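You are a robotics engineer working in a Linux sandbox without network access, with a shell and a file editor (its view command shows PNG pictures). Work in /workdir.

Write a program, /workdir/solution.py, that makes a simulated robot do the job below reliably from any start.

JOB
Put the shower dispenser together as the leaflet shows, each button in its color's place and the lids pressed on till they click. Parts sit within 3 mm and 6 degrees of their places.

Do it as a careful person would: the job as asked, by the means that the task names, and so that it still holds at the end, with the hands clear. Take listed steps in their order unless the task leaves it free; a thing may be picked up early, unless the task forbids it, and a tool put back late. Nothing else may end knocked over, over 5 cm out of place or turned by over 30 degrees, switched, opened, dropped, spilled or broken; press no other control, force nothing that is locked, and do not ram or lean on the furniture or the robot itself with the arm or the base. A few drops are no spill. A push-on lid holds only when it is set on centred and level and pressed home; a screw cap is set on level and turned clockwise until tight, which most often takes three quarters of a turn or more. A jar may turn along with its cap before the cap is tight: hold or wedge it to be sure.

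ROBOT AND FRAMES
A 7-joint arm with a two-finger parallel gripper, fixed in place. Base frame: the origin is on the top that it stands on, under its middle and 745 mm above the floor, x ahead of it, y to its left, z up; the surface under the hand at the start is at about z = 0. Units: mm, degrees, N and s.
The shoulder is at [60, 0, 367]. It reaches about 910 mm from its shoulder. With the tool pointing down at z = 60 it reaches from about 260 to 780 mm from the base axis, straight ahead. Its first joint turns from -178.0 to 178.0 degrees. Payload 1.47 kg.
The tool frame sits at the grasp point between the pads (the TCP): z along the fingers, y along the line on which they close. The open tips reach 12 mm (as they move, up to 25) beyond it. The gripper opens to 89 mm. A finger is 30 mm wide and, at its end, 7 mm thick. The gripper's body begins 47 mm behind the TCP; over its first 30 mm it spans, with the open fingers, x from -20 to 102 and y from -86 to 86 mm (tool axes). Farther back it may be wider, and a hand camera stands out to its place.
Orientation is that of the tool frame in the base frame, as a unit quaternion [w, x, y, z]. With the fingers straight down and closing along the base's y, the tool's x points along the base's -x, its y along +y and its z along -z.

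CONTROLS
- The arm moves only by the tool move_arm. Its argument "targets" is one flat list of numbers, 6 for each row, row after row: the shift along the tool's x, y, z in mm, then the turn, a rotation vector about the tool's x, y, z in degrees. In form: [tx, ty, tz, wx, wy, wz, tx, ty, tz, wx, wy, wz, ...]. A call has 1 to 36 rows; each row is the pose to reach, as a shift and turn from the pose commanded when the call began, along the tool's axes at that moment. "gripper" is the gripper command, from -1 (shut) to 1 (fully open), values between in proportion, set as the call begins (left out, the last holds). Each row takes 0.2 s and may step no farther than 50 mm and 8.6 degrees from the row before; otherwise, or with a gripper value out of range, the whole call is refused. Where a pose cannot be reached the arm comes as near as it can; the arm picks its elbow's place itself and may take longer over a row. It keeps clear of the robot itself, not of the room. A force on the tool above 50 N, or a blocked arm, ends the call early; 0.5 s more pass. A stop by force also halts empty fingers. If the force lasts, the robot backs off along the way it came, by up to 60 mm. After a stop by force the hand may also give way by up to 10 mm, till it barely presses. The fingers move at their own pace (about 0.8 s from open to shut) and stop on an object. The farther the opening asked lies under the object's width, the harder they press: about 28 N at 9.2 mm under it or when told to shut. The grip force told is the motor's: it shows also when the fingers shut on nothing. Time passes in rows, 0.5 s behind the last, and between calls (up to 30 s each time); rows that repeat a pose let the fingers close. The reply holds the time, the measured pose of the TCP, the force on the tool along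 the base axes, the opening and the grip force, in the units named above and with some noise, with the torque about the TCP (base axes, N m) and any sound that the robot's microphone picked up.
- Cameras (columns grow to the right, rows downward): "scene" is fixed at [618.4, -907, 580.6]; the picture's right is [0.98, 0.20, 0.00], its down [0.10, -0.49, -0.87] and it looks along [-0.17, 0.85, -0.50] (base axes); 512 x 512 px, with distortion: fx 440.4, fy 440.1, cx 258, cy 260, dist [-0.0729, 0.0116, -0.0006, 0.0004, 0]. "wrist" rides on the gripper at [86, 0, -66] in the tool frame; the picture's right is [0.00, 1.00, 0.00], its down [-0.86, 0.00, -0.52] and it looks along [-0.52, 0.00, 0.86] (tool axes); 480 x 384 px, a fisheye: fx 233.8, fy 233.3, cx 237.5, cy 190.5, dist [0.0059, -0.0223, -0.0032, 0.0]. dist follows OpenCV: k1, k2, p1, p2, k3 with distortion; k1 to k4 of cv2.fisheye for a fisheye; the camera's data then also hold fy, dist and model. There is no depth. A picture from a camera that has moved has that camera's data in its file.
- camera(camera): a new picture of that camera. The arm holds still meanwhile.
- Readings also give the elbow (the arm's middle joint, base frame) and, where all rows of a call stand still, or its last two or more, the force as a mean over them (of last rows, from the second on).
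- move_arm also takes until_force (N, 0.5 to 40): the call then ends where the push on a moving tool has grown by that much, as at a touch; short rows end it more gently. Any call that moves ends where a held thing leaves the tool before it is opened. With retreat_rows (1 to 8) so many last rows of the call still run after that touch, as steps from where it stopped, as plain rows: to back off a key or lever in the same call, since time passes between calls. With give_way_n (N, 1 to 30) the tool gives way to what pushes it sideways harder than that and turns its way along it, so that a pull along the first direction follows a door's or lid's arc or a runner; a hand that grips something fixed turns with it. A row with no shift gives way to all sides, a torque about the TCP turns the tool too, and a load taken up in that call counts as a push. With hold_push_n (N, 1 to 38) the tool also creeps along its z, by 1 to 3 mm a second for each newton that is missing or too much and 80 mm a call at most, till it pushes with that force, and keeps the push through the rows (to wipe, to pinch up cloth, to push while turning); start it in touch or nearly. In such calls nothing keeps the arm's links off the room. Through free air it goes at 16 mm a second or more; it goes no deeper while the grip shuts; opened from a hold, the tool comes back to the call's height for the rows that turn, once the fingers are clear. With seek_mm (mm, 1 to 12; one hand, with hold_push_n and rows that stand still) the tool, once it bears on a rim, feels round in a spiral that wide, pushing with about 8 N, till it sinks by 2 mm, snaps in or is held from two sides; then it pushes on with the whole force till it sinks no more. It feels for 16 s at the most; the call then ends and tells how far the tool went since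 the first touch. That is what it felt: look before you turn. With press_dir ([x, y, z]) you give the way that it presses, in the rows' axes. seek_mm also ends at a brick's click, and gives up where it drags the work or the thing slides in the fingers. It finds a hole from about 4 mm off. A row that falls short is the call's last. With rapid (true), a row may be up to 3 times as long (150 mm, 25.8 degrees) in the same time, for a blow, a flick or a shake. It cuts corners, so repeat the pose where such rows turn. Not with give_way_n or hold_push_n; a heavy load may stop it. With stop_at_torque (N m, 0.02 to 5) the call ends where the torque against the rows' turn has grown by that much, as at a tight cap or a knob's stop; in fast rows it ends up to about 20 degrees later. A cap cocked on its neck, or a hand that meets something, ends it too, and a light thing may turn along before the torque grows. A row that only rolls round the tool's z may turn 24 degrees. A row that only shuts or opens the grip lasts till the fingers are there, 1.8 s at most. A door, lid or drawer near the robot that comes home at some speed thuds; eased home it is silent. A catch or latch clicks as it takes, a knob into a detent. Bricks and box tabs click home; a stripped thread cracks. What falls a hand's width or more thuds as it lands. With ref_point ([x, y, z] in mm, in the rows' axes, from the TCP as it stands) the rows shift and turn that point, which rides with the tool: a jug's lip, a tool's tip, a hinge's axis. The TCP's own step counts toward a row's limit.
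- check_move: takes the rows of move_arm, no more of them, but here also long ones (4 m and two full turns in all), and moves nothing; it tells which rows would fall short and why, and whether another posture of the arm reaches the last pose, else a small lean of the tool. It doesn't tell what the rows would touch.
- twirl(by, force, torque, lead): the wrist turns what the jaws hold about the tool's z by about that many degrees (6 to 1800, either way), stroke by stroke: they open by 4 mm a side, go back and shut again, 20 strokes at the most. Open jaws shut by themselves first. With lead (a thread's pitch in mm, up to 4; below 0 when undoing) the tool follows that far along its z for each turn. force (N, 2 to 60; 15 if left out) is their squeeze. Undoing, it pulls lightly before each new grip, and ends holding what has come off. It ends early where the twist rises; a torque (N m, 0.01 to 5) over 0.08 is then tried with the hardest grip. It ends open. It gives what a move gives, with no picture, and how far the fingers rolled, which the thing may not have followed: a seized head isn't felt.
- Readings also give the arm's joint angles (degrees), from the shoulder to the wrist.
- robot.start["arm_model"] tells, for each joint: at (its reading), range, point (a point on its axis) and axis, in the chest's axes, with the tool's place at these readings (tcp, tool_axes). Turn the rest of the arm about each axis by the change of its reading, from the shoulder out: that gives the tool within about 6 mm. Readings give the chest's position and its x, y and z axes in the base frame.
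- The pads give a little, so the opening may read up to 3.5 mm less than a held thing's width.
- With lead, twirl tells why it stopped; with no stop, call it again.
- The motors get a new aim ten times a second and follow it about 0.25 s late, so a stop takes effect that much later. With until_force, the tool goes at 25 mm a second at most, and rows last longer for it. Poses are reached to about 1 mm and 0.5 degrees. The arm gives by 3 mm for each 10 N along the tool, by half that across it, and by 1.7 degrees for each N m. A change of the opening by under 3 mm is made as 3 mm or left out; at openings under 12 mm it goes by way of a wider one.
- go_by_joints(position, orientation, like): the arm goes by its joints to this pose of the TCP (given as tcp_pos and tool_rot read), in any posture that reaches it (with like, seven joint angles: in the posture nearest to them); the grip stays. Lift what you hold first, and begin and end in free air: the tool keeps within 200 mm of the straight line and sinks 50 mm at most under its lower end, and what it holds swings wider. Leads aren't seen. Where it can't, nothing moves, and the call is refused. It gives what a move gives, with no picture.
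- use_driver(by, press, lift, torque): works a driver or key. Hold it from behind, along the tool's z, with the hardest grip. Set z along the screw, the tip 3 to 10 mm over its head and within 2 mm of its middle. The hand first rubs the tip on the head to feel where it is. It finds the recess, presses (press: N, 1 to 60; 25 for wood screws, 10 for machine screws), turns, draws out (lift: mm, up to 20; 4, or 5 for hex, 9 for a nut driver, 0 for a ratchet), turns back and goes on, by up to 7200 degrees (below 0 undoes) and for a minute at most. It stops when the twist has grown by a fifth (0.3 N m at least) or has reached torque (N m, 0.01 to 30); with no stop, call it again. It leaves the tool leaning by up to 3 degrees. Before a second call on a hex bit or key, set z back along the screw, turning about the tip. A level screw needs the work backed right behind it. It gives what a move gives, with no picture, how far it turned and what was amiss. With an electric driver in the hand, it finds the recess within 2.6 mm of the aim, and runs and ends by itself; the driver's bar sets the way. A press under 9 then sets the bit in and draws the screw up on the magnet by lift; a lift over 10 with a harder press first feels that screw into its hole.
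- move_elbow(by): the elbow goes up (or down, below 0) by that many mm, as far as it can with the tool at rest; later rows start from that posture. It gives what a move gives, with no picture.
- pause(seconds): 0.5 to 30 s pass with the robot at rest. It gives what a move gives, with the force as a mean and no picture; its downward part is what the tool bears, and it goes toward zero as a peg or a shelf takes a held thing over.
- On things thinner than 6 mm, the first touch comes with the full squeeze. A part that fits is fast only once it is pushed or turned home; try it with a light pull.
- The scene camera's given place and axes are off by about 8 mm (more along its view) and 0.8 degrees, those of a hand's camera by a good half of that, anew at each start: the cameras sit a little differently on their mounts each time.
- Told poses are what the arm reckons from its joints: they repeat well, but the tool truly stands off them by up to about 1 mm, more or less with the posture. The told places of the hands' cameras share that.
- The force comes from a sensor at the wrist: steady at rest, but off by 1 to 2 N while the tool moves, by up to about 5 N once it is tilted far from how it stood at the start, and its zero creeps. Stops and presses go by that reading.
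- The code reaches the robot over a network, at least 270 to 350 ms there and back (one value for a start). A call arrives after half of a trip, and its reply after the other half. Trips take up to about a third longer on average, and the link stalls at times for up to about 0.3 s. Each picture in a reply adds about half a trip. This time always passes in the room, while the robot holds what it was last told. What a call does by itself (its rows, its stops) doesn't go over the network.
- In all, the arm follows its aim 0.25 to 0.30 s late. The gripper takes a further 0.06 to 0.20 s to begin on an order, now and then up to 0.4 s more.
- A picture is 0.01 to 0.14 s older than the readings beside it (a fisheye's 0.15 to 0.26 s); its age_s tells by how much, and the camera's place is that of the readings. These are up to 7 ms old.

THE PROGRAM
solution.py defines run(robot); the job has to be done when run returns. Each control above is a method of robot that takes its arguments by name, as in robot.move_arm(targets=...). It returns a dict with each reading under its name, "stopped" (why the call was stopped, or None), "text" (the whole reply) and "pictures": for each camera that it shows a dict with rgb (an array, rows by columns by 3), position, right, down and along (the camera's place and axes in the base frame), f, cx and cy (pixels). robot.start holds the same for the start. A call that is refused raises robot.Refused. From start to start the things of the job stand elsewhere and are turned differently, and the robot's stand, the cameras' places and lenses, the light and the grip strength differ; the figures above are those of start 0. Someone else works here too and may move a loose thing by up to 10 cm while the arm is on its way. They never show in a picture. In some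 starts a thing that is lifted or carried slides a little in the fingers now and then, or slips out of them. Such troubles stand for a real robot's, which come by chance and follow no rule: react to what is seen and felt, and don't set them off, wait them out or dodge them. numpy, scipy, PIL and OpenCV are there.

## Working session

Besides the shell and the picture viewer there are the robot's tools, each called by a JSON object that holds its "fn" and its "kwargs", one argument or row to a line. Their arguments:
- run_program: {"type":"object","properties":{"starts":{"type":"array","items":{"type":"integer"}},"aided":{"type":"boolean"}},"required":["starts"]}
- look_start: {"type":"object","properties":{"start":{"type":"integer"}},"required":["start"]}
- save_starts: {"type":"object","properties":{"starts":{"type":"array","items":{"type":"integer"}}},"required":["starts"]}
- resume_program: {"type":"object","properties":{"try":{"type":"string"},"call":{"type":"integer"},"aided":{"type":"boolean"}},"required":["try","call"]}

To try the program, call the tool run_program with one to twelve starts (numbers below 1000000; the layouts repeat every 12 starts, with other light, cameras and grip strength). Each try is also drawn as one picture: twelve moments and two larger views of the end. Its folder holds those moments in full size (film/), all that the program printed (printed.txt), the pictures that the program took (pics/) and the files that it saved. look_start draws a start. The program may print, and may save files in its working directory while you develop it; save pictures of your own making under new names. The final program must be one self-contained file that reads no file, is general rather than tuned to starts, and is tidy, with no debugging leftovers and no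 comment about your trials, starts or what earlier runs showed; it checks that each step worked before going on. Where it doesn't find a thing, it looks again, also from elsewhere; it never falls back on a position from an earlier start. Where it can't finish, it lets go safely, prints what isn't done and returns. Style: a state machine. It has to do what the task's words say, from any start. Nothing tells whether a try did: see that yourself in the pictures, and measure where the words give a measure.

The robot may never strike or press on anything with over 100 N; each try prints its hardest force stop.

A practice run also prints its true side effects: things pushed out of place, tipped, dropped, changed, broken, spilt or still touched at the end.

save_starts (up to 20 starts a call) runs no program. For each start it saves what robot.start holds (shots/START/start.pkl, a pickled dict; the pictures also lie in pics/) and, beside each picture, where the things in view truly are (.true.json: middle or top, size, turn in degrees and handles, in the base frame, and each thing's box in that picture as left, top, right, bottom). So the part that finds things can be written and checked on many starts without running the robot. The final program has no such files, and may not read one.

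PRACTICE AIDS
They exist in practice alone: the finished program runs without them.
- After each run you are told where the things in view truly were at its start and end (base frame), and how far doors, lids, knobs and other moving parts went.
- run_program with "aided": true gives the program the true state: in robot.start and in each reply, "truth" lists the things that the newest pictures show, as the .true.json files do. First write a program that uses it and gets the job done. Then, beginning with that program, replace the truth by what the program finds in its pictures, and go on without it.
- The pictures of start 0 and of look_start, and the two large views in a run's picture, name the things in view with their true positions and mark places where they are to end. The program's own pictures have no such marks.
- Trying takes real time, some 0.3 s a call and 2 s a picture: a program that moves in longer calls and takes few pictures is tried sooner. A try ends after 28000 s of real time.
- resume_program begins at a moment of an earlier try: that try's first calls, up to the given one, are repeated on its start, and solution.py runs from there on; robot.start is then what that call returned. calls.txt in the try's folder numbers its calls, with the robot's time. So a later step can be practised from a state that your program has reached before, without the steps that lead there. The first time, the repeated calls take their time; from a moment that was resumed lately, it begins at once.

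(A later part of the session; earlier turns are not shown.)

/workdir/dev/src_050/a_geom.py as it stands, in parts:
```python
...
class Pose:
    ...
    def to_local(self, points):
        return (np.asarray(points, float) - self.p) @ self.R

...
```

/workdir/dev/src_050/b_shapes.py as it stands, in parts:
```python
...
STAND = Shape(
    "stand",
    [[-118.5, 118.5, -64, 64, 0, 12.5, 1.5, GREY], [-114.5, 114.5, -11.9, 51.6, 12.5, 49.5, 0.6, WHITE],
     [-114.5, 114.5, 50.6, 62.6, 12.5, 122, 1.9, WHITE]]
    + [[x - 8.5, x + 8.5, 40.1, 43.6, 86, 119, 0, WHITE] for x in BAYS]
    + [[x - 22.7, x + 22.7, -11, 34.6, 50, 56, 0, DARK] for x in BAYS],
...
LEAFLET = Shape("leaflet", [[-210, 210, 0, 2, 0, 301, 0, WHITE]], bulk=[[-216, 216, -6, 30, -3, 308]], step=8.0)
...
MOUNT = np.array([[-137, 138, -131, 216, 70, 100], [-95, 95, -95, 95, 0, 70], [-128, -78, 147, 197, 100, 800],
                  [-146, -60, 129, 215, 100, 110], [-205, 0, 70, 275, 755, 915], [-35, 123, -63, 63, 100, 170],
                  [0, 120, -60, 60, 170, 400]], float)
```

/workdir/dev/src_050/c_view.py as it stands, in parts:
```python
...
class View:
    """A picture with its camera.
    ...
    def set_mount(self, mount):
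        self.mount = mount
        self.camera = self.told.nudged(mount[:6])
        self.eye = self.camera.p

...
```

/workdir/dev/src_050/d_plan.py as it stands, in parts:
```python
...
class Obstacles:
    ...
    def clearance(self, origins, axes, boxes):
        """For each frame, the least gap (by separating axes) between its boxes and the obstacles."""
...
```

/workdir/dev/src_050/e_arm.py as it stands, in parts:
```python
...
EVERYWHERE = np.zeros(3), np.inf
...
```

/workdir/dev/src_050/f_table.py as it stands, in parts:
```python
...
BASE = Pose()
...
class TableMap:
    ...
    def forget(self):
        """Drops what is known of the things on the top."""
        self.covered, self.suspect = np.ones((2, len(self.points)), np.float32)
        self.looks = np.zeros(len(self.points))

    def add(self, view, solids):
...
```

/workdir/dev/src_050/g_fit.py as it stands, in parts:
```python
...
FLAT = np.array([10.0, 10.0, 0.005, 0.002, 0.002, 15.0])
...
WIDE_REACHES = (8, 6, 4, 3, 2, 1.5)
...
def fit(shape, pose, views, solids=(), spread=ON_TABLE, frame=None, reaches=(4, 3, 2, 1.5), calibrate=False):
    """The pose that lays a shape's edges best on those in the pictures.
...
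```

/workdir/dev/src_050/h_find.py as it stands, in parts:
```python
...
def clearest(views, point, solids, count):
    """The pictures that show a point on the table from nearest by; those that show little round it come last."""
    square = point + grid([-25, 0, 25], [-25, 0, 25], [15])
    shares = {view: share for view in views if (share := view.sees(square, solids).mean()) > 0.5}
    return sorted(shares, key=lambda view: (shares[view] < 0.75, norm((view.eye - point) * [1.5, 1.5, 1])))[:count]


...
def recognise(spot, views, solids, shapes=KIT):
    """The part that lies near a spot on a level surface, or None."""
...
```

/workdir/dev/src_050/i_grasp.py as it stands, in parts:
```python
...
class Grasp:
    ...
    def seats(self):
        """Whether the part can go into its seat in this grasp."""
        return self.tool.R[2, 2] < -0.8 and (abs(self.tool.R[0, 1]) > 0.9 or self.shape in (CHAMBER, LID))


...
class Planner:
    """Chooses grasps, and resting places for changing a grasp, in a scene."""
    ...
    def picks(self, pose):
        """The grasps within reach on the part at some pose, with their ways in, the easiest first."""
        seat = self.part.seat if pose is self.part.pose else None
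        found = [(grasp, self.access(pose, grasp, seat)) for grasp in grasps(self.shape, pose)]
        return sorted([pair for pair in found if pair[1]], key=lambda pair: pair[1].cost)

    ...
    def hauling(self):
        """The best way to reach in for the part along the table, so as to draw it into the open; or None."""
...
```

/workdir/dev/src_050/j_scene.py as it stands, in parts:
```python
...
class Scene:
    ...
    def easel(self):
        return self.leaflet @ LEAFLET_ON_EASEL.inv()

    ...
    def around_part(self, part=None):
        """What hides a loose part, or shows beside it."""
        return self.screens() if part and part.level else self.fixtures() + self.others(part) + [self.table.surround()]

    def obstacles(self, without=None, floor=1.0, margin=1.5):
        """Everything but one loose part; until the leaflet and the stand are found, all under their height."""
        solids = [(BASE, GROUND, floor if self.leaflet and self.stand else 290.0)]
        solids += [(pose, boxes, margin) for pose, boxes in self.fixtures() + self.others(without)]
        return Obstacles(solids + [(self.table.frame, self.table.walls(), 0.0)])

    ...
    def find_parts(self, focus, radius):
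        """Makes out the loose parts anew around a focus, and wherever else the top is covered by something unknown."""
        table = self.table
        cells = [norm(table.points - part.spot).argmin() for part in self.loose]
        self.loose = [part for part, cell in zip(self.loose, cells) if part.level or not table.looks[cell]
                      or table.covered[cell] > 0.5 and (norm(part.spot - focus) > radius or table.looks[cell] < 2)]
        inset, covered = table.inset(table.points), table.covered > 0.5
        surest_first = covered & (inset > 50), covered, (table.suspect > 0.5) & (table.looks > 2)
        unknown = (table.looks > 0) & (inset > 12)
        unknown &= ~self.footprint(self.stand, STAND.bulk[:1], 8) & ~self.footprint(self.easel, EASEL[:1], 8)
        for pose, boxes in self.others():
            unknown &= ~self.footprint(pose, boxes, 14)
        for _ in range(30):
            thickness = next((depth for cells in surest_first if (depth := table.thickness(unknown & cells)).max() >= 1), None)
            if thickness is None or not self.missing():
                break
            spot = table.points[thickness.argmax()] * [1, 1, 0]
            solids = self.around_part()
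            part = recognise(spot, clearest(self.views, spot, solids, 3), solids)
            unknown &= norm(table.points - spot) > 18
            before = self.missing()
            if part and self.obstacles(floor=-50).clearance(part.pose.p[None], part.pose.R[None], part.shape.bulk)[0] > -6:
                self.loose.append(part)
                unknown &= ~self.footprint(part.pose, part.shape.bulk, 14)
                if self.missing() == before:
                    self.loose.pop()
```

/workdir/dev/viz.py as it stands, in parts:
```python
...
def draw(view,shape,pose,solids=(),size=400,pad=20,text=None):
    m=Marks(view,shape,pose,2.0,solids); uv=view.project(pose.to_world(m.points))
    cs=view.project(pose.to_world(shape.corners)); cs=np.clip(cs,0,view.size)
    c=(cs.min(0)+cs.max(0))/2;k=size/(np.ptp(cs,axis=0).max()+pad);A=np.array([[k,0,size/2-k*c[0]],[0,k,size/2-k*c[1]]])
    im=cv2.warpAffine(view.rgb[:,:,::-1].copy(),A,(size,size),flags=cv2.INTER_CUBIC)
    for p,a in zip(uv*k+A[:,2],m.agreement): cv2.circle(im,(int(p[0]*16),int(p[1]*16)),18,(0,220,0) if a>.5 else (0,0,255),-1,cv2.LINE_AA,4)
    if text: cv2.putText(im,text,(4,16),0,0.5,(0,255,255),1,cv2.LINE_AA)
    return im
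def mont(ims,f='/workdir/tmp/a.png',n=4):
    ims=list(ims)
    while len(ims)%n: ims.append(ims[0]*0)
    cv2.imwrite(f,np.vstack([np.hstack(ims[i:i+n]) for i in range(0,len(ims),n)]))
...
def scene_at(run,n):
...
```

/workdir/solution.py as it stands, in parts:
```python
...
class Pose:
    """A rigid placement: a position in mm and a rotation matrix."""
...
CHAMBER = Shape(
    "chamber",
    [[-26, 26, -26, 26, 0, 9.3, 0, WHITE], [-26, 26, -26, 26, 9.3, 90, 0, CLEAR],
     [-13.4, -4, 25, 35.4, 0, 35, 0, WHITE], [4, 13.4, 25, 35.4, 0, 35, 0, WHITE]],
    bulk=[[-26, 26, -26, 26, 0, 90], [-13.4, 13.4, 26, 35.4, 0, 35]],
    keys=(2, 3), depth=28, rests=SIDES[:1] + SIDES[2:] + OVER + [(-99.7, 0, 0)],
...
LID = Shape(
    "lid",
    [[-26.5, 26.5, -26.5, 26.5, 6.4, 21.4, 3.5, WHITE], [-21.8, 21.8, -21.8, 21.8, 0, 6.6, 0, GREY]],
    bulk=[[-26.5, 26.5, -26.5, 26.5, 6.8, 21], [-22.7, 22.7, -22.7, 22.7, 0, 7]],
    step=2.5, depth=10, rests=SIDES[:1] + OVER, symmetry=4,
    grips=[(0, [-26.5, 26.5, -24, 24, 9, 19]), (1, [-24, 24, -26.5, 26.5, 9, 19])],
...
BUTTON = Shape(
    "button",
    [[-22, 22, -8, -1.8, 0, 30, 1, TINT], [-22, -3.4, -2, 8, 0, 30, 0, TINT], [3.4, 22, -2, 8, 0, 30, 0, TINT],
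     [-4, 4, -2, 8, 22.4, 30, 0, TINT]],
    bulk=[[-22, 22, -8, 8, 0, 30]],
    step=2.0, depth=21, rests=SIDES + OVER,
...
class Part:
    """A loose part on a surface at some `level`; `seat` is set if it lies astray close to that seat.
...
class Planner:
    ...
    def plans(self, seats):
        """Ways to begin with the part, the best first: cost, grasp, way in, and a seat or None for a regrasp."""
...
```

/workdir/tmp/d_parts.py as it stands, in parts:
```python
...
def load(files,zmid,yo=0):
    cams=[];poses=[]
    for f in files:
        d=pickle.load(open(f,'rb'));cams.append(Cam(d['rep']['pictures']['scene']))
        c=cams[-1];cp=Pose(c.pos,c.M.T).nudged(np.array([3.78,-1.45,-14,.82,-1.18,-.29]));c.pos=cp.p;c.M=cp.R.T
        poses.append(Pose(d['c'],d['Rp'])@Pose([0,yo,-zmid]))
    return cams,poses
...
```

View /workdir/runs/050_start83/film.png

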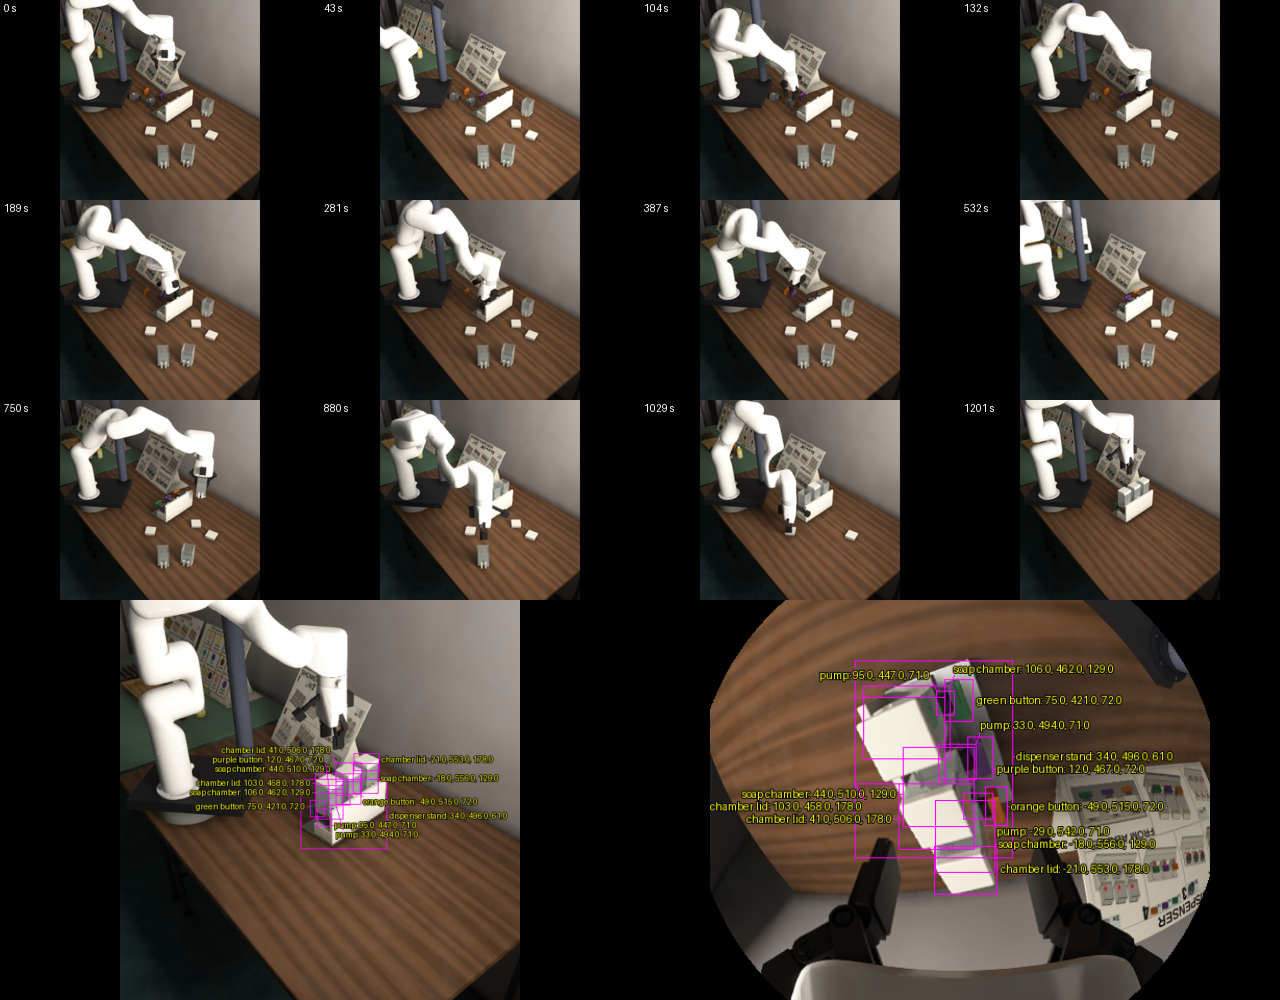

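{"fn": "run_program", "kwargs": {
  "starts": [87,88,89,90,91,92]
}}

```text
start 87: the program ran to its end; ended at 1169 s after 664 calls; force stops 0; side effects: none; picture: runs/051_start87/film.png
truly, at the start (base frame, mm): dispenser stand middle [360.0, -46.0, 61.0], turned -57.0 degrees; pump middle [186.0, 195.0, 21.0], turned -111.0 degrees; orange button middle [139.0, 335.0, 15.0], turned -64.0 degrees; soap chamber middle [527.0, 114.0, 45.0], turned -17.0 degrees; pump middle [95.0, 280.0, 21.0], turned -104.0 degrees; purple button middle [459.0, 53.0, 15.0], turned -91.0 degrees; soap chamber middle [799.0, -299.0, 45.0], turned 128.0 degrees; pump middle [275.0, 134.0, 21.0], turned 24.0 degrees; green button middle [166.0, 367.0, 15.0], turned -51.0 degrees; soap chamber middle [588.0, -165.0, 45.0], turned 134.0 degrees; chamber lid middle [675.0, -227.0, 11.0], turned 44.0 degrees; chamber lid middle [465.0, -217.0, 11.0], turned 151.0 degrees; chamber lid middle [612.0, -471.0, 11.0], turned 149.0 degrees; leaflet middle [348.0, 412.0, 133.0], turned -45.0 degrees
truly, at the end (base frame, mm): dispenser stand middle [360.0, -46.0, 61.0], turned -57.0 degrees; pump middle [359.0, -47.0, 71.0], turned -57.0 degrees; orange button middle [288.0, 1.0, 72.0], turned -57.0 degrees; soap chamber middle [417.0, -102.0, 129.0], turned -57.0 degrees; pump middle [317.0, 19.0, 71.0], turned -57.0 degrees; purple button middle [331.0, -65.0, 72.0], turned -57.0 degrees; soap chamber middle [333.0, 30.0, 129.0], turned -58.0 degrees; pump middle [401.0, -112.0, 71.0], turned -57.0 degrees; green button middle [373.0, -130.0, 72.0], turned -57.0 degrees; soap chamber middle [375.0, -36.0, 129.0], turned -57.0 degrees; chamber lid middle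 [371.0, -39.0, 178.0], turned 123.0 degrees; chamber lid middle [413.0, -105.0, 178.0], turned 123.0 degrees; chamber lid middle [329.0, 27.0, 178.0], turned -58.0 degrees
Setback: the pump is not where it was seen.
The dispenser is put together.

start 88: the program ran to its end; ended at 1212 s after 742 calls; force stops 0; side effects: none; picture: runs/051_start88/film.png
truly, at the start (base frame, mm): dispenser stand middle [456.0, 61.0, 61.0], turned 45.0 degrees; pump middle [249.0, 5.0, 21.0], turned -67.0 degrees; orange button middle [138.0, 368.0, 15.0], turned -26.0 degrees; soap chamber middle [577.0, -32.0, 45.0], turned 75.0 degrees; pump middle [278.0, -88.0, 21.0], turned -40.0 degrees; purple button middle [242.0, 291.0, 15.0], turned 152.0 degrees; soap chamber middle [715.0, -128.0, 45.0], turned -66.0 degrees; pump middle [329.0, 146.0, 21.0], turned 73.0 degrees; green button middle [80.0, 421.0, 15.0], turned -80.0 degrees; soap chamber middle [477.0, -174.0, 45.0], turned -4.0 degrees; chamber lid middle [382.0, -309.0, 11.0], turned -37.0 degrees; chamber lid middle [470.0, -401.0, 11.0], turned -19.0 degrees; chamber lid middle [751.0, -267.0, 11.0], turned 30.0 degrees; leaflet middle [335.0, 419.0, 133.0], turned -44.0 degrees
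truly, at the end (base frame, mm): dispenser stand middle [456.0, 61.0, 61.0], turned 45.0 degrees; pump middle [458.0, 60.0, 71.0], turned 45.0 degrees; orange button middle [426.0, -20.0, 72.0], turned 44.0 degrees; soap chamber middle [500.0, 128.0, 129.0], turned 45.0 degrees; pump middle [402.0, 4.0, 71.0], turned 44.0 degrees; purple button middle [481.0, 36.0, 72.0], turned 45.0 degrees; soap chamber middle [445.0, 73.0, 129.0], turned 45.0 degrees; pump middle [513.0, 114.0, 71.0], turned 45.0 degrees; green button middle [537.0, 91.0, 72.0], turned 45.0 degrees; soap chamber middle [389.0, 18.0, 129.0], turned 45.0 degrees; chamber lid middle [503.0, 124.0, 178.0], turned -45.0 degrees; chamber lid middle [448.0, 69.0, 178.0], turned -135.0 degrees; chamber lid middle [393.0, 15.0, 178.0], turned -45.0 degrees; leaflet middle [335.0, 419.0, 133.0], turned -44.0 degrees
Setback: the pump is not where it was seen.
Setback: the pump is not where it was seen.
The dispenser is put together.

start 89: the program ran to its end; ended at 1581 s after 892 calls; force stops 0; side effects: none; picture: runs/051_start89/film.png
truly, at the start (base frame, mm): dispenser stand middle [287.0, 301.0, 61.0], turned 88.0 degrees; pump middle [230.0, 106.0, 21.0], turned 7.0 degrees; orange button middle [130.0, 315.0, 15.0], turned 148.0 degrees; soap chamber middle [570.0, 506.0, 45.0], turned -50.0 degrees; pump middle [-184.0, 304.0, 21.0], turned 11.0 degrees; purple button middle [-298.0, 284.0, 15.0], turned -24.0 degrees; soap chamber middle [543.0, 362.0, 45.0], turned -61.0 degrees; pump middle [-95.0, 280.0, 21.0], turned 149.0 degrees; green button middle [165.0, 398.0, 15.0], turned -95.0 degrees; soap chamber middle [594.0, 221.0, 45.0], turned -142.0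 degrees; chamber lid middle [452.0, 3.0, 11.0], turned -52.0 degrees; chamber lid middle [356.0, 55.0, 11.0], turned 171.0 degrees; chamber lid middle [419.0, 193.0, 11.0], turned -132.0 degrees; leaflet middle [-56.0, 540.0, 133.0], turned 2.0 degrees
truly, at the end (base frame, mm): dispenser stand middle [287.0, 301.0, 61.0], turned 88.0 degrees; pump middle [293.0, 379.0, 71.0], turned 87.0 degrees; orange button middle [320.0, 222.0, 72.0], turned 88.0 degrees; soap chamber middle [271.0, 302.0, 129.0], turned 88.0 degrees; pump middle [289.0, 301.0, 71.0], turned 88.0 degrees; purple button middle [323.0, 299.0, 72.0], turned 88.0 degrees; soap chamber middle [274.0, 380.0, 129.0], turned 88.0 degrees; pump middle [286.0, 223.0, 71.0], turned 88.0 degrees; green button middle [326.0, 377.0, 72.0], turned 87.0 degrees; soap chamber middle [268.0, 224.0, 129.0], turned 88.0 degrees; chamber lid middle [279.0, 380.0, 178.0], turned 88.0 degrees; chamber lid middle [273.0, 224.0, 178.0], turned -92.0 degrees; chamber lid middle [276.0, 301.0, 178.0], turned -92.0 degrees
Setback: the pump is not where it was seen.
Setback: there is no way to put the pump anywhere.
Setback: there is no way to put the pump anywhere.
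Setback: there is no way to put the pump anywhere.
The dispenser is put together.

start 90: the program ran to its end; ended at 1079 s after 650 calls; force stops 0; side effects: none; picture: runs/051_start90/film.png
truly, at the start (base frame, mm): dispenser stand middle [346.0, -238.0, 61.0], turned 93.0 degrees; pump middle [186.0, -70.0, 21.0], turned -91.0 degrees; orange button middle [330.0, -7.0, 15.0], turned -133.0 degrees; soap chamber middle [398.0, -424.0, 45.0], turned -32.0 degrees; pump middle [268.0, 192.0, 21.0], turned -141.0 degrees; purple button middle [237.0, -286.0, 15.0], turned 129.0 degrees; soap chamber middle [226.0, -714.0, 45.0], turned 79.0 degrees; pump middle [249.0, 112.0, 21.0], turned -90.0 degrees; green button middle [391.0, 164.0, 15.0], turned -98.0 degrees; soap chamber middle [214.0, -602.0, 45.0], turned -135.0 degrees; chamber lid middle [124.0, -225.0, 11.0], turned 157.0 degrees; chamber lid middle [176.0, -479.0, 11.0], turned 84.0 degrees; chamber lid middle [171.0, -381.0, 11.0], turned 81.0 degrees
truly, at the end (base frame, mm): dispenser stand middle [346.0, -238.0, 61.0], turned 93.0 degrees; pump middle [353.0, -316.0, 71.0], turned 93.0 degrees; orange button middle [386.0, -315.0, 72.0], turned 93.0 degrees; soap chamber middle [334.0, -317.0, 129.0], turned 93.0 degrees; pump middle [344.0, -161.0, 71.0], turned 93.0 degrees; purple button middle [382.0, -236.0, 72.0], turned 93.0 degrees; soap chamber middle [330.0, -240.0, 129.0], turned 93.0 degrees; pump middle [349.0, -238.0, 71.0], turned 93.0 degrees; green button middle [378.0, -159.0, 72.0], turned 93.0 degrees; soap chamber middle [325.0, -162.0, 129.0], turned 93.0 degrees; chamber lid middle [335.0, -240.0, 178.0], turned -177.0 degrees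; chamber lid middle [330.0, -161.0, 178.0], turned -87.0 degrees; chamber lid middle [339.0, -317.0, 178.0], turned 93.0 degrees; leaflet middle [545.0, -29.0, 133.0], turned -91.0 degrees
Setback: the arm cannot get down to the pump this way.
Setback: the pump slipped out of the fingers.
The dispenser is put together.

start 91: the program ran to its end; ended at 3388 s after 947 calls; force stops 0; side effects: none; picture: runs/051_start91/film.png
truly, at the start (base frame, mm): dispenser stand middle [199.0, 452.0, 61.0], turned -96.0 degrees; pump middle [213.0, 616.0, 21.0], turned -87.0 degrees; orange button middle [334.0, 759.0, 15.0], turned -49.0 degrees; soap chamber middle [279.0, 242.0, 45.0], turned 90.0 degrees; pump middle [316.0, 687.0, 21.0], turned -93.0 degrees; purple button middle [368.0, 420.0, 15.0], turned -9.0 degrees; soap chamber middle [429.0, 272.0, 45.0], turned 101.0 degrees; pump middle [350.0, 531.0, 21.0], turned -179.0 degrees; green button middle [328.0, 606.0, 15.0], turned -22.0 degrees; soap chamber middle [472.0, 59.0, 45.0], turned -47.0 degrees; chamber lid middle [383.0, 169.0, 11.0], turned -162.0 degrees; chamber lid middle [175.0, 130.0, 11.0], turned -22.0 degrees; chamber lid middle [361.0, 58.0, 11.0], turned -98.0 degrees
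truly, at the end (base frame, mm): dispenser stand middle [199.0, 452.0, 61.0], turned -96.0 degrees; pump middle [205.0, 530.0, 71.0], turned -96.0 degrees; orange button middle [172.0, 534.0, 72.0], turned -96.0 degrees; soap chamber middle [224.0, 528.0, 129.0], turned -96.0 degrees; pump middle [140.0, 395.0, 53.0], turned -96.0 degrees; purple button middle [165.0, 455.0, 73.0], turned -96.0 degrees; soap chamber middle [16.0, 432.0, 31.0], turned -88.0 degrees; pump middle [198.0, 452.0, 71.0], turned -96.0 degrees; green button middle [138.0, 395.0, 20.0], turned -97.0 degrees; soap chamber middle [472.0, 59.0, 45.0], turned -47.0 degrees; chamber lid middle [383.0, 169.0, 11.0], turned -162.0 degrees; chamber lid middle [175.0, 130.0, 11.0], turned -22.0 degrees; chamber lid middle [361.0, 58.0, 11.0], turned -98.0 degrees
Setback: the pump slipped out of the fingers.
Setback: the left button does not show in its place.
Setback: the chamber is not where it was seen.
Setback: the chamber slipped out of the fingers.
Setback: no pump was found within reach.
Setback: no pump was found within reach.
Setback: no pump was found within reach.
Setback: no pump was found within reach.
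Setback: no pump was found within reach.
Not done: right pump, right button, middle chamber, right chamber, left lid, middle lid, right lid.

start 92: the program ran to its end; ended at 5082 s after 871 calls; force stops 0; side effects: none; picture: runs/051_start92/film.png
truly, at the start (base frame, mm): dispenser stand middle [226.0, -195.0, 61.0], turned -87.0 degrees; pump middle [355.0, 52.0, 21.0], turned 33.0 degrees; orange button middle [367.0, -48.0, 15.0], turned -141.0 degrees; soap chamber middle [464.0, -504.0, 45.0], turned -111.0 degrees; pump middle [363.0, -163.0, 21.0], turned 177.0 degrees; purple button middle [193.0, 189.0, 15.0], turned -12.0 degrees; soap chamber middle [375.0, -312.0, 45.0], turned -172.0 degrees; pump middle [379.0, 249.0, 21.0], turned 176.0 degrees; green button middle [244.0, 97.0, 15.0], turned 58.0 degrees; soap chamber middle [359.0, -404.0, 45.0], turned -137.0 degrees; chamber lid middle [184.0, -434.0, 11.0], turned 134.0 degrees; chamber lid middle [218.0, -693.0, 11.0], turned -39.0 degrees; chamber lid middle [148.0, -588.0, 11.0], turned -171.0 degrees
truly, at the end (base frame, mm): dispenser stand middle [226.0, -195.0, 61.0], turned -87.0 degrees; pump middle [224.0, -195.0, 71.0], turned -87.0 degrees; orange button middle [187.0, -119.0, 72.0], turned -87.0 degrees; soap chamber middle [464.0, -504.0, 45.0], turned -111.0 degrees; pump middle [228.0, -273.0, 71.0], turned -87.0 degrees; purple button middle [414.0, 105.0, 8.0], turned -89.0 degrees; soap chamber middle [375.0, -312.0, 45.0], turned -172.0 degrees; pump middle [221.0, -117.0, 71.0], turned -87.0 degrees; green button middle [194.0, -274.0, 71.0], turned -88.0 degrees; soap chamber middle [359.0, -404.0, 45.0], turned -137.0 degrees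; chamber lid middle [184.0, -434.0, 11.0], turned 134.0 degrees; chamber lid middle [218.0, -693.0, 11.0], turned -39.0 degrees; chamber lid middle [148.0, -588.0, 11.0], turned -171.0 degrees
Setback: the button slipped out of the fingers.
Setback: no button was found within reach.
Setback: the arm was stopped on its way (the arm was blocked (arm near the robot's body); the commanded pose is now the measured one).
Setback: no button was found within reach.
Setback: no button was found within reach.
Setback: no button was found within reach.
Setback: no button was found within reach.
Not done: middle button, left chamber, middle chamber, right chamber, left lid, middle lid, right lid.
```

```bash
cd /workdir && ls runs/051_start92 runs/051_start92/pics | head -20; ls runs/051_start92/pics | wc -l; awk 'NR%40==0' runs/051_start92/calls.txt | cut -c1-110; ls runs/051_start92/pics | tail -3; cat runs/051_start92/pics/$(ls runs/051_start92/pics | grep json | grep -v true | tail -1)
```

```text
runs/051_start92:
calls.txt
film
film.png
pics
printed.txt
solution.py

runs/051_start92/pics:
000_scene.json
000_scene.png
000_wrist.json
000_wrist.png
006_wrist.json
006_wrist.png
008_wrist.json
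008_wrist.png
012_wrist.json
012_wrist.png
017_wrist.json
494
40 105.4 s move_arm
80 168.1 s check_move
120 231.0 s move_arm
160 294.5 s check_move
200 358.1 s check_move
240 419.8 s go_by_joints
280 509.4 s go_by_joints
320 790.4 s camera
360 1189.7 s go_by_joints
400 1362.4 s camera
440 1700.4 s go_by_joints
480 2068.4 s go_by_joints
520 2259.2 s go_by_joints
560 2607.7 s go_by_joints
600 2825.7 s camera
640 3279.7 s camera
680 3593.8 s move_arm
720 3878.2 s go_by_joints
760 4243.0 s go_by_joints
800 4409.6 s go_by_joints
840 4833.6 s go_by_joints
944_wrist.png
946_wrist.json
946_wrist.png
{"position": [-331.7, -101.6, 197.9], "right": [-0.0016, 1.0, 0.0024], "down": [0.6299, -0.0009, 0.7767], "along": [0.7767, 0.0027, -0.6298], "f": 233.8, "cx": 237.5, "cy": 190.5, "fy": 233.3, "dist": [0.0059, -0.0223, -0.0032, 0.0], "model": "fisheye", "age_s": 0.221}
```

View /workdir/runs/051_start92/film.png

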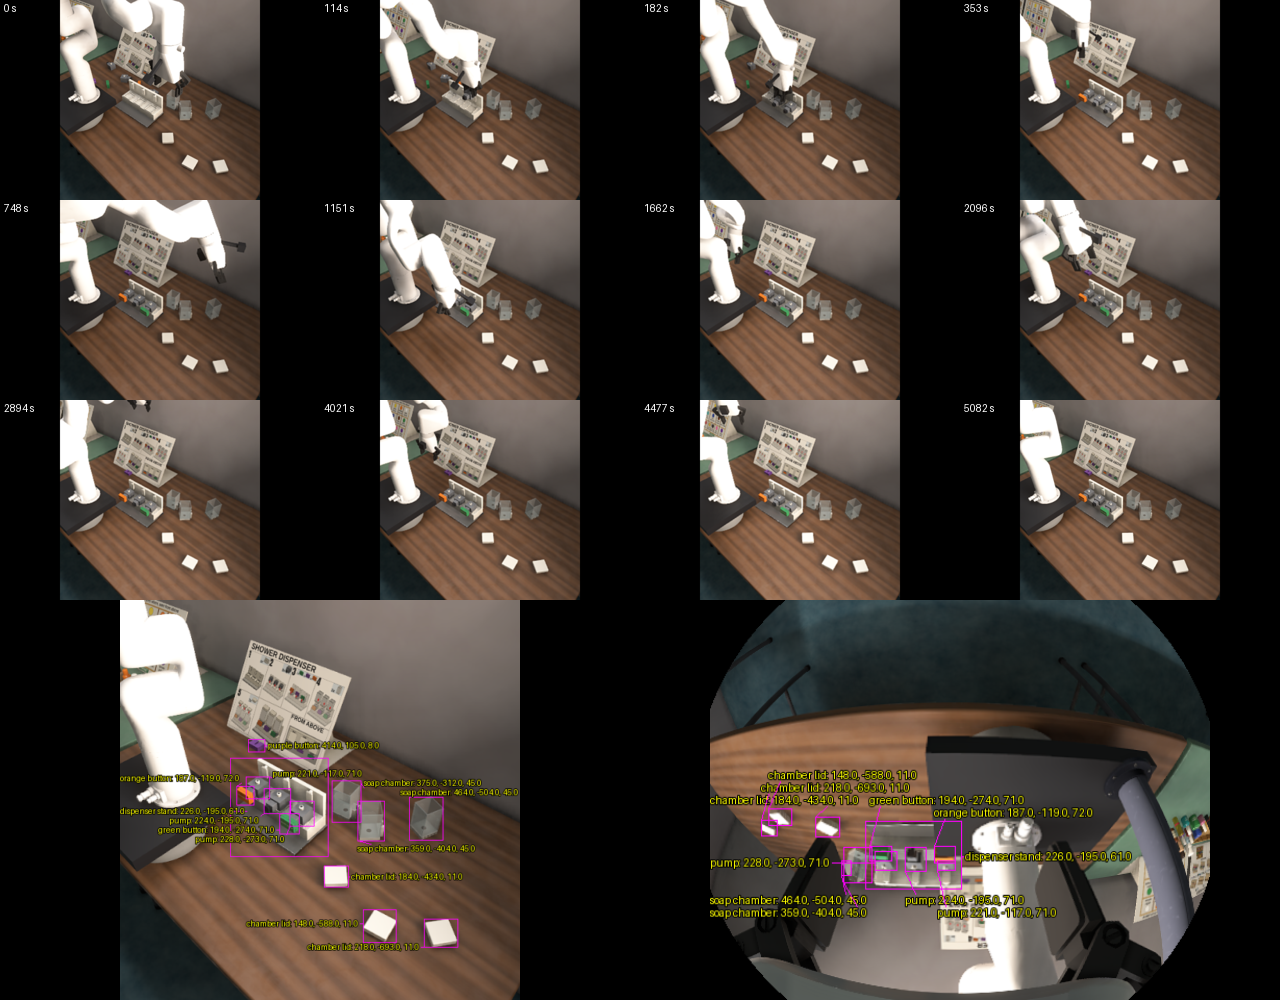

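View /workdir/runs/051_start91/film.png

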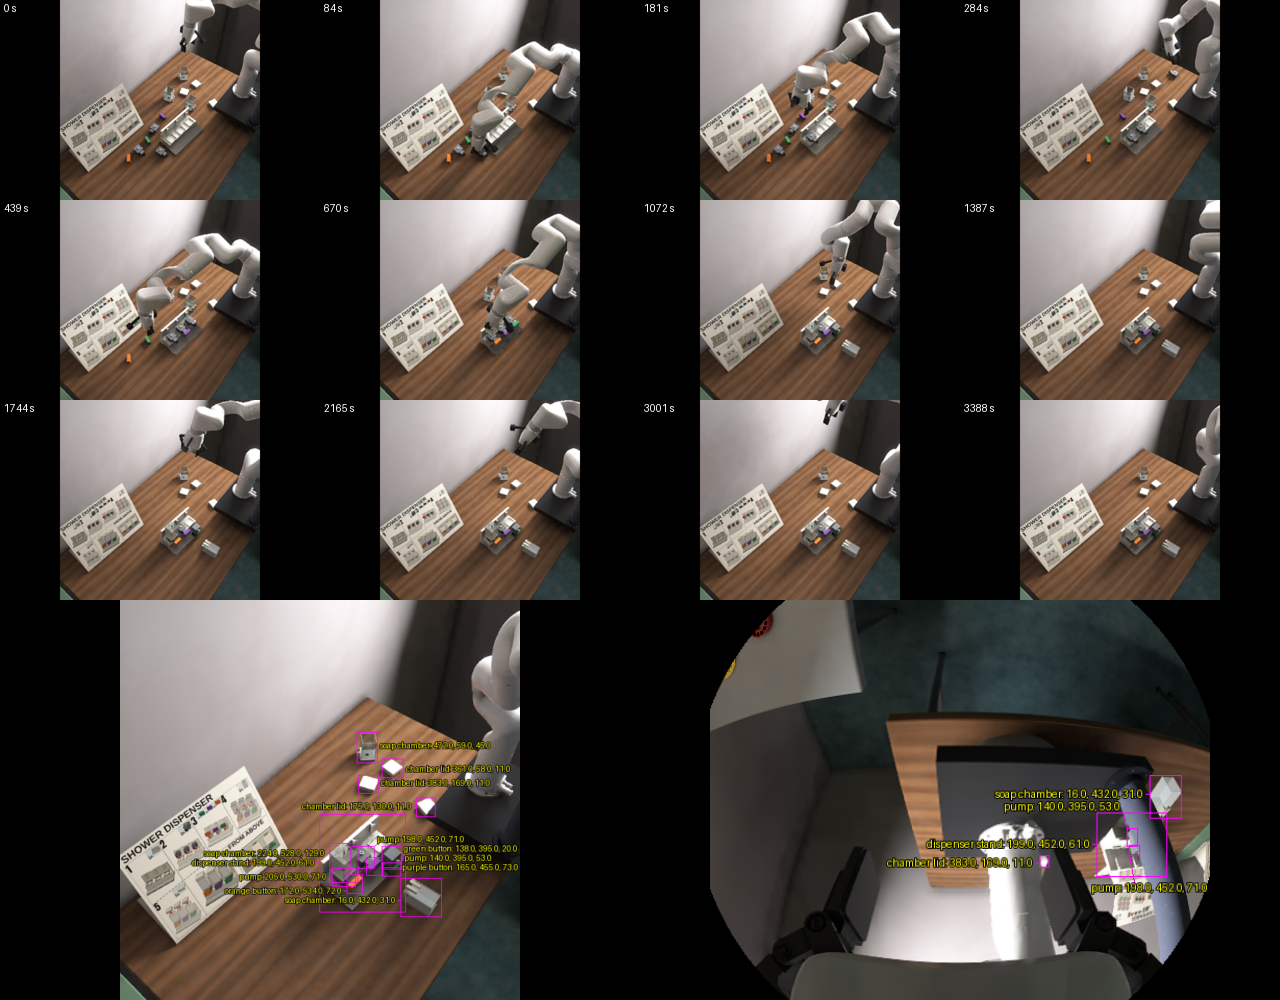

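```bash
cd /workdir/dev && export OMP_NUM_THREADS=1 && cat > t94.py <<'E'
from viz import *
import os
t0=time.time()
St=pickle.load(open('/workdir/runs/049_start80/states.pkl','rb')); sc=scene_at('049_start80',min(St)); sc.loose=[]
for s in sc.seats[:4]+sc.seats[5:6]: s.filled=True
D='/workdir/runs/051_start92/pics/'
def V(f):
    j=json.load(open(D+f+'.json')); j['rgb']=cv2.imread(D+f+'.png')[:,:,::-1].copy(); return View(j,88.9)
fs=sorted(f[:-4] for f in os.listdir(D) if f.endswith('wrist.png'))
first=[V(f) for f in fs[:12]]
for _ in range(2): sc.stand=fit(STAND,sc.stand,first,[(BASE,MOUNT)],FLAT,reaches=WIDE_REACHES,calibrate=True)
mount=first[0].mount; sc.leaflet=fit(LEAFLET,sc.leaflet,first,[(BASE,MOUNT)])
spot=np.array([414,105,0.]); print('stand',sc.stand.p,'easel',sc.easel.p,sc.easel.yaw,'local',sc.easel.to_local(spot))
vs=[V(f) for f in fs if 290<int(f[:3])<420]
for v in vs: v.set_mount(mount)
solids=sc.around_part(); cl=clearest(vs,spot,solids,3)
p=recognise(spot,cl,solids); print(len(vs),len(cl),p and (p.shape.name,p.pose.p,p.pose.R,sc.obstacles(floor=-50).clearance(p.pose.p[None],p.pose.R[None],p.shape.bulk)),time.time()-t0,flush=True)
if p:
    mont([draw(v,p.shape,p.pose,size=300,pad=50) for v in cl],n=3)
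    sc.loose=[p]; pl=Planner(sc,p,1.5); print('picks',len(pl.picks(p.pose)),'haul',pl.hauling(),time.time()-t0,flush=True)
    pickle.dump((p.pose.p,p.pose.R,sc.leaflet.p,sc.leaflet.R,sc.stand.p,sc.stand.R),open('/workdir/tmp/t94.pkl','wb'))
sc.table.forget(); sc.views=[]; sc.loose=[]
for v in vs[:14]: sc.add(v)
sc.find_parts(*EVERYWHERE); print([(q.shape.name,q.spot.round()) for q in sc.loose],time.time()-t0)
E
timeout 70 python3 t94.py; ls -l --time-style=full-iso ../runs/051_start*/printed.txt | cut -c30-
```

```text
stand [ 225.69 -195.35    0.  ] easel [428.94  67.66   1.36] -88.87413944769308 local [-37.63 -14.21  -1.38]
33 3 ('button', array([429.81, 105.6 ,   7.91]), array([[ 0.02, -0.  , -1.  ],
       [-1.  , -0.  , -0.02],
       [-0.  ,  1.  , -0.  ]]), array([-8.84])) 2.803154945373535
picks 2 haul None 3.9246535301208496
[('lid', array([ 219., -695.,    0.])), ('chamber', array([ 465., -505.,    0.])), ('chamber', array([ 376., -312.,    0.])), ('chamber', array([ 359., -405.,    0.])), ('lid', array([ 149., -590.,    0.])), ('lid', array([ 184., -435.,    0.]))] 36.80231475830078
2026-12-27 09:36:27.560772532 +0000 ../runs/051_start87/printed.txt
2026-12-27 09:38:04.822778419 +0000 ../runs/051_start88/printed.txt
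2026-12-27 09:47:42.223450018 +0000 ../runs/051_start89/printed.txt
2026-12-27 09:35:54.153647878 +0000 ../runs/051_start90/printed.txt
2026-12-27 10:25:29.818808097 +0000 ../runs/051_start91/printed.txt
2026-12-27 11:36:54.249954097 +0000 ../runs/051_start92/printed.txt
```

```bash
cd /workdir && export OMP_NUM_THREADS=1 && sed -i 's/part.shape.bulk)\[0\] > -6:/part.shape.bulk)[0] > -11:/' src/j_scene.py && ./build.sh && diff solution.py runs/051_start92/solution.py; cd dev && cat > t95.py <<'E'
from viz import *
St=pickle.load(open('/workdir/runs/049_start80/states.pkl','rb')); sc=scene_at('049_start80',min(St))
d=pickle.load(open('/workdir/tmp/t94.pkl','rb')); sc.leaflet=Pose(*d[2:4]); sc.stand=Pose(*d[4:])
for s in sc.seats[:4]+sc.seats[5:6]: s.filled=True
p=Part(BUTTON,Pose(*d[:2])); sc.loose=[q for q in sc.loose if q.shape in (CHAMBER,LID)]+[p]
print([round(x[0],1) for x in Planner(sc,p,1.5).plans([sc.seats[4]])])
E
timeout 25 python3 t95.py; ls -l --time-style=full-iso ../runs/050_start*/printed.txt | cut -c30-
```

```text
1673c1673
<             if part and self.obstacles(floor=-50).clearance(part.pose.p[None], part.pose.R[None], part.shape.bulk)[0] > -11:
---
>             if part and self.obstacles(floor=-50).clearance(part.pose.p[None], part.pose.R[None], part.shape.bulk)[0] > -6:
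[np.float64(29.6)]
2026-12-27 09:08:53.801579535 +0000 ../runs/050_start81/printed.txt
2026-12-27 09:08:41.801579029 +0000 ../runs/050_start82/printed.txt
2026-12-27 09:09:57.268199007 +0000 ../runs/050_start83/printed.txt
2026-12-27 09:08:20.880389455 +0000 ../runs/050_start84/printed.txt
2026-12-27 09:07:23.102209759 +0000 ../runs/050_start85/printed.txt
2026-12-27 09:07:51.424012356 +0000 ../runs/050_start86/printed.txt
```

{"fn": "run_program", "kwargs": {
  "starts": [93,94,95,96,97]
}}

```text
start 93: the program ran to its end; ended at 1037 s after 599 calls; force stops 0; side effects: none; picture: runs/052_start93/film.png
truly, at the start (base frame, mm): dispenser stand middle [338.0, 213.0, 61.0], turned -86.0 degrees; pump middle [159.0, 208.0, 21.0], turned 11.0 degrees; soap chamber middle [540.0, 50.0, 45.0], turned -144.0 degrees; pump middle [45.0, 277.0, 21.0], turned 176.0 degrees; purple button middle [144.0, 287.0, 15.0], turned -11.0 degrees; soap chamber middle [575.0, 458.0, 45.0], turned -94.0 degrees; pump middle [-79.0, 288.0, 21.0], turned 171.0 degrees; green button middle [196.0, 370.0, 15.0], turned 79.0 degrees; soap chamber middle [534.0, 300.0, 45.0], turned -53.0 degrees; chamber lid middle [374.0, 414.0, 11.0], turned -8.0 degrees; chamber lid middle [718.0, 281.0, 11.0], turned -10.0 degrees; chamber lid middle [798.0, 388.0, 11.0], turned -35.0 degrees; leaflet middle [91.0, 534.0, 133.0], turned 1.0 degrees
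truly, at the end (base frame, mm): dispenser stand middle [338.0, 213.0, 61.0], turned -86.0 degrees; pump middle [331.0, 291.0, 71.0], turned -86.0 degrees; orange button middle [297.0, 288.0, 72.0], turned -86.0 degrees; soap chamber middle [362.0, 137.0, 129.0], turned -86.0 degrees; pump middle [337.0, 213.0, 71.0], turned -86.0 degrees; purple button middle [304.0, 211.0, 72.0], turned -86.0 degrees; soap chamber middle [356.0, 215.0, 129.0], turned -86.0 degrees; pump middle [343.0, 136.0, 71.0], turned -86.0 degrees; green button middle [310.0, 134.0, 72.0], turned -86.0 degrees; soap chamber middle [350.0, 293.0, 129.0], turned -86.0 degrees; chamber lid middle [351.0, 215.0, 178.0], turned 94.0 degrees; chamber lid middle [357.0, 137.0, 178.0], turned 94.0 degrees; chamber lid middle [345.0, 292.0, 178.0], turned -86.0 degrees
The dispenser is put together.

start 94: the program ran to its end; ended at 1209 s after 661 calls; force stops 0; side effects: none; picture: runs/052_start94/film.png
truly, at the start (base frame, mm): dispenser stand middle [284.0, 245.0, 61.0], turned 2.0 degrees; pump middle [-112.0, 392.0, 21.0], turned -119.0 degrees; orange button middle [-99.0, 265.0, 15.0], turned -64.0 degrees; soap chamber middle [285.0, 408.0, 45.0], turned 151.0 degrees; pump middle [172.0, 373.0, 21.0], turned 155.0 degrees; purple button middle [340.0, 106.0, 15.0], turned 118.0 degrees; soap chamber middle [497.0, 280.0, 45.0], turned -154.0 degrees; pump middle [32.0, 295.0, 21.0], turned 55.0 degrees; green button middle [-161.0, 180.0, 15.0], turned 66.0 degrees; soap chamber middle [583.0, 251.0, 45.0], turned 10.0 degrees; chamber lid middle [551.0, 460.0, 11.0], turned -75.0 degrees; chamber lid middle [736.0, 289.0, 11.0], turned 155.0 degrees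; chamber lid middle [449.0, 447.0, 11.0], turned 108.0 degrees
truly, at the end (base frame, mm): dispenser stand middle [284.0, 246.0, 61.0], turned 2.0 degrees; pump middle [206.0, 242.0, 71.0], turned 2.0 degrees; orange button middle [208.0, 208.0, 72.0], turned 2.0 degrees; soap chamber middle [362.0, 265.0, 129.0], turned 2.0 degrees; pump middle [362.0, 246.0, 71.0], turned 2.0 degrees; purple button middle [286.0, 210.0, 72.0], turned 2.0 degrees; soap chamber middle [284.0, 262.0, 129.0], turned 2.0 degrees; pump middle [284.0, 244.0, 71.0], turned 2.0 degrees; green button middle [363.0, 213.0, 72.0], turned 2.0 degrees; soap chamber middle [206.0, 261.0, 129.0], turned 2.0 degrees; chamber lid middle [284.0, 258.0, 178.0], turned 2.0 degrees; chamber lid middle [206.0, 256.0, 178.0], turned -88.0 degrees; chamber lid middle [362.0, 260.0, 178.0], turned 92.0 degrees
Setback: there is no way to the place of the right button.
The dispenser is put together.

start 95: the program ran to its end; ended at 1575 s after 800 calls; force stops 0; side effects: none; picture: runs/052_start95/film.png
truly, at the start (base frame, mm): dispenser stand middle [34.0, 496.0, 61.0], turned -38.0 degrees; pump middle [-197.0, 21.0, 21.0], turned 151.0 degrees; orange button middle [-138.0, 309.0, 15.0], turned -15.0 degrees; soap chamber middle [38.0, 701.0, 45.0], turned -120.0 degrees; pump middle [-64.0, 252.0, 21.0], turned 167.0 degrees; purple button middle [-96.0, 419.0, 15.0], turned -33.0 degrees; soap chamber middle [448.0, 493.0, 45.0], turned -79.0 degrees; pump middle [-28.0, 363.0, 21.0], turned -121.0 degrees; green button middle [-262.0, 166.0, 15.0], turned -151.0 degrees; soap chamber middle [427.0, 604.0, 45.0], turned -102.0 degrees; chamber lid middle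 [243.0, 398.0, 11.0], turned -90.0 degrees; chamber lid middle [154.0, 640.0, 11.0], turned -84.0 degrees; chamber lid middle [241.0, 722.0, 11.0], turned -25.0 degrees
truly, at the end (base frame, mm): dispenser stand middle [34.0, 496.0, 61.0], turned -38.0 degrees; pump middle [95.0, 447.0, 71.0], turned -37.0 degrees; orange button middle [-49.0, 515.0, 72.0], turned -37.0 degrees; soap chamber middle [45.0, 510.0, 129.0], turned -37.0 degrees; pump middle [33.0, 494.0, 71.0], turned -37.0 degrees; purple button middle [13.0, 468.0, 72.0], turned -37.0 degrees; soap chamber middle [106.0, 462.0, 129.0], turned -38.0 degrees; pump middle [-29.0, 542.0, 71.0], turned -37.0 degrees; green button middle [74.0, 420.0, 72.0], turned -37.0 degrees; soap chamber middle [-17.0, 557.0, 129.0], turned -38.0 degrees; chamber lid middle [103.0, 458.0, 178.0], turned -38.0 degrees; chamber lid middle [42.0, 506.0, 178.0], turned 53.0 degrees; chamber lid middle [-20.0, 553.0, 178.0], turned 142.0 degrees
Setback: the pump is not where it was seen.
Setback: the chamber slipped out of the fingers.
The dispenser is put together.

start 96: the program ran to its end; ended at 1102 s after 635 calls; force stops 0; side effects: none; picture: runs/052_start96/film.png
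truly, at the start (base frame, mm): dispenser stand middle [370.0, -154.0, 61.0], turned -135.0 degrees; pump middle [166.0, 87.0, 21.0], turned 149.0 degrees; orange button middle [184.0, 224.0, 15.0], turned -41.0 degrees; soap chamber middle [575.0, -182.0, 45.0], turned -52.0 degrees; pump middle [489.0, 175.0, 21.0], turned -90.0 degrees; purple button middle [541.0, -54.0, 15.0], turned -73.0 degrees; soap chamber middle [376.0, 34.0, 45.0], turned 143.0 degrees; pump middle [107.0, 272.0, 21.0], turned 122.0 degrees; green button middle [472.0, 69.0, 15.0], turned -26.0 degrees; soap chamber middle [782.0, -227.0, 45.0], turned 35.0 degrees; chamber lid middle [595.0, -329.0, 11.0], turned 35.0 degrees; chamber lid middle [757.0, -59.0, 11.0], turned 113.0 degrees; chamber lid middle [462.0, -289.0, 11.0], turned 172.0 degrees
truly, at the end (base frame, mm): dispenser stand middle [370.0, -154.0, 61.0], turned -135.0 degrees; pump middle [424.0, -98.0, 71.0], turned -135.0 degrees; orange button middle [401.0, -74.0, 72.0], turned -135.0 degrees; soap chamber middle [327.0, -221.0, 129.0], turned -135.0 degrees; pump middle [369.0, -153.0, 71.0], turned -135.0 degrees; purple button middle [346.0, -129.0, 72.0], turned -135.0 degrees; soap chamber middle [438.0, -111.0, 129.0], turned -135.0 degrees; pump middle [314.0, -207.0, 71.0], turned -135.0 degrees; green button middle [291.0, -184.0, 72.0], turned -135.0 degrees; soap chamber middle [383.0, -166.0, 129.0], turned -135.0 degrees; chamber lid middle [379.0, -163.0, 178.0], turned -45.0 degrees; chamber lid middle [324.0, -218.0, 178.0], turned -135.0 degrees; chamber lid middle [434.0, -108.0, 178.0], turned -45.0 degrees
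Setback: the pump is not where it was seen.
The dispenser is put together.

start 97: the program ran to its end; ended at 1142 s after 643 calls; force stops 0; side effects: none; picture: runs/052_start97/film.png
truly, at the start (base frame, mm): dispenser stand middle [351.0, 242.0, 61.0], turned 3.0 degrees; pump middle [376.0, 81.0, 21.0], turned 63.0 degrees; orange button middle [-25.0, 270.0, 15.0], turned 147.0 degrees; soap chamber middle [502.0, 438.0, 45.0], turned -139.0 degrees; pump middle [275.0, 375.0, 21.0], turned 68.0 degrees; purple button middle [-44.0, 391.0, 15.0], turned 151.0 degrees; soap chamber middle [716.0, 312.0, 45.0], turned -109.0 degrees; pump middle [91.0, 237.0, 21.0], turned 63.0 degrees; green button middle [38.0, 381.0, 15.0], turned -24.0 degrees; soap chamber middle [829.0, 157.0, 45.0], turned -127.0 degrees; chamber lid middle [572.0, 342.0, 11.0], turned -37.0 degrees; chamber lid middle [390.0, 410.0, 11.0], turned -142.0 degrees; chamber lid middle [494.0, 88.0, 11.0], turned -162.0 degrees; leaflet middle [59.0, 541.0, 133.0], turned 2.0 degrees
truly, at the end (base frame, mm): dispenser stand middle [351.0, 242.0, 61.0], turned 3.0 degrees; pump middle [351.0, 241.0, 71.0], turned 3.0 degrees; orange button middle [275.0, 203.0, 72.0], turned 3.0 degrees; soap chamber middle [350.0, 260.0, 129.0], turned 3.0 degrees; pump middle [429.0, 245.0, 71.0], turned 3.0 degrees; purple button middle [353.0, 207.0, 72.0], turned 3.0 degrees; soap chamber middle [428.0, 264.0, 129.0], turned 3.0 degrees; pump middle [273.0, 237.0, 71.0], turned 3.0 degrees; green button middle [431.0, 211.0, 72.0], turned 3.0 degrees; soap chamber middle [272.0, 256.0, 129.0], turned 3.0 degrees; chamber lid middle [273.0, 251.0, 178.0], turned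 3.0 degrees; chamber lid middle [351.0, 255.0, 178.0], turned 3.0 degrees; chamber lid middle [428.0, 259.0, 178.0], turned -177.0 degrees
Setback: the chamber is not where it was seen.
The dispenser is put together.
```

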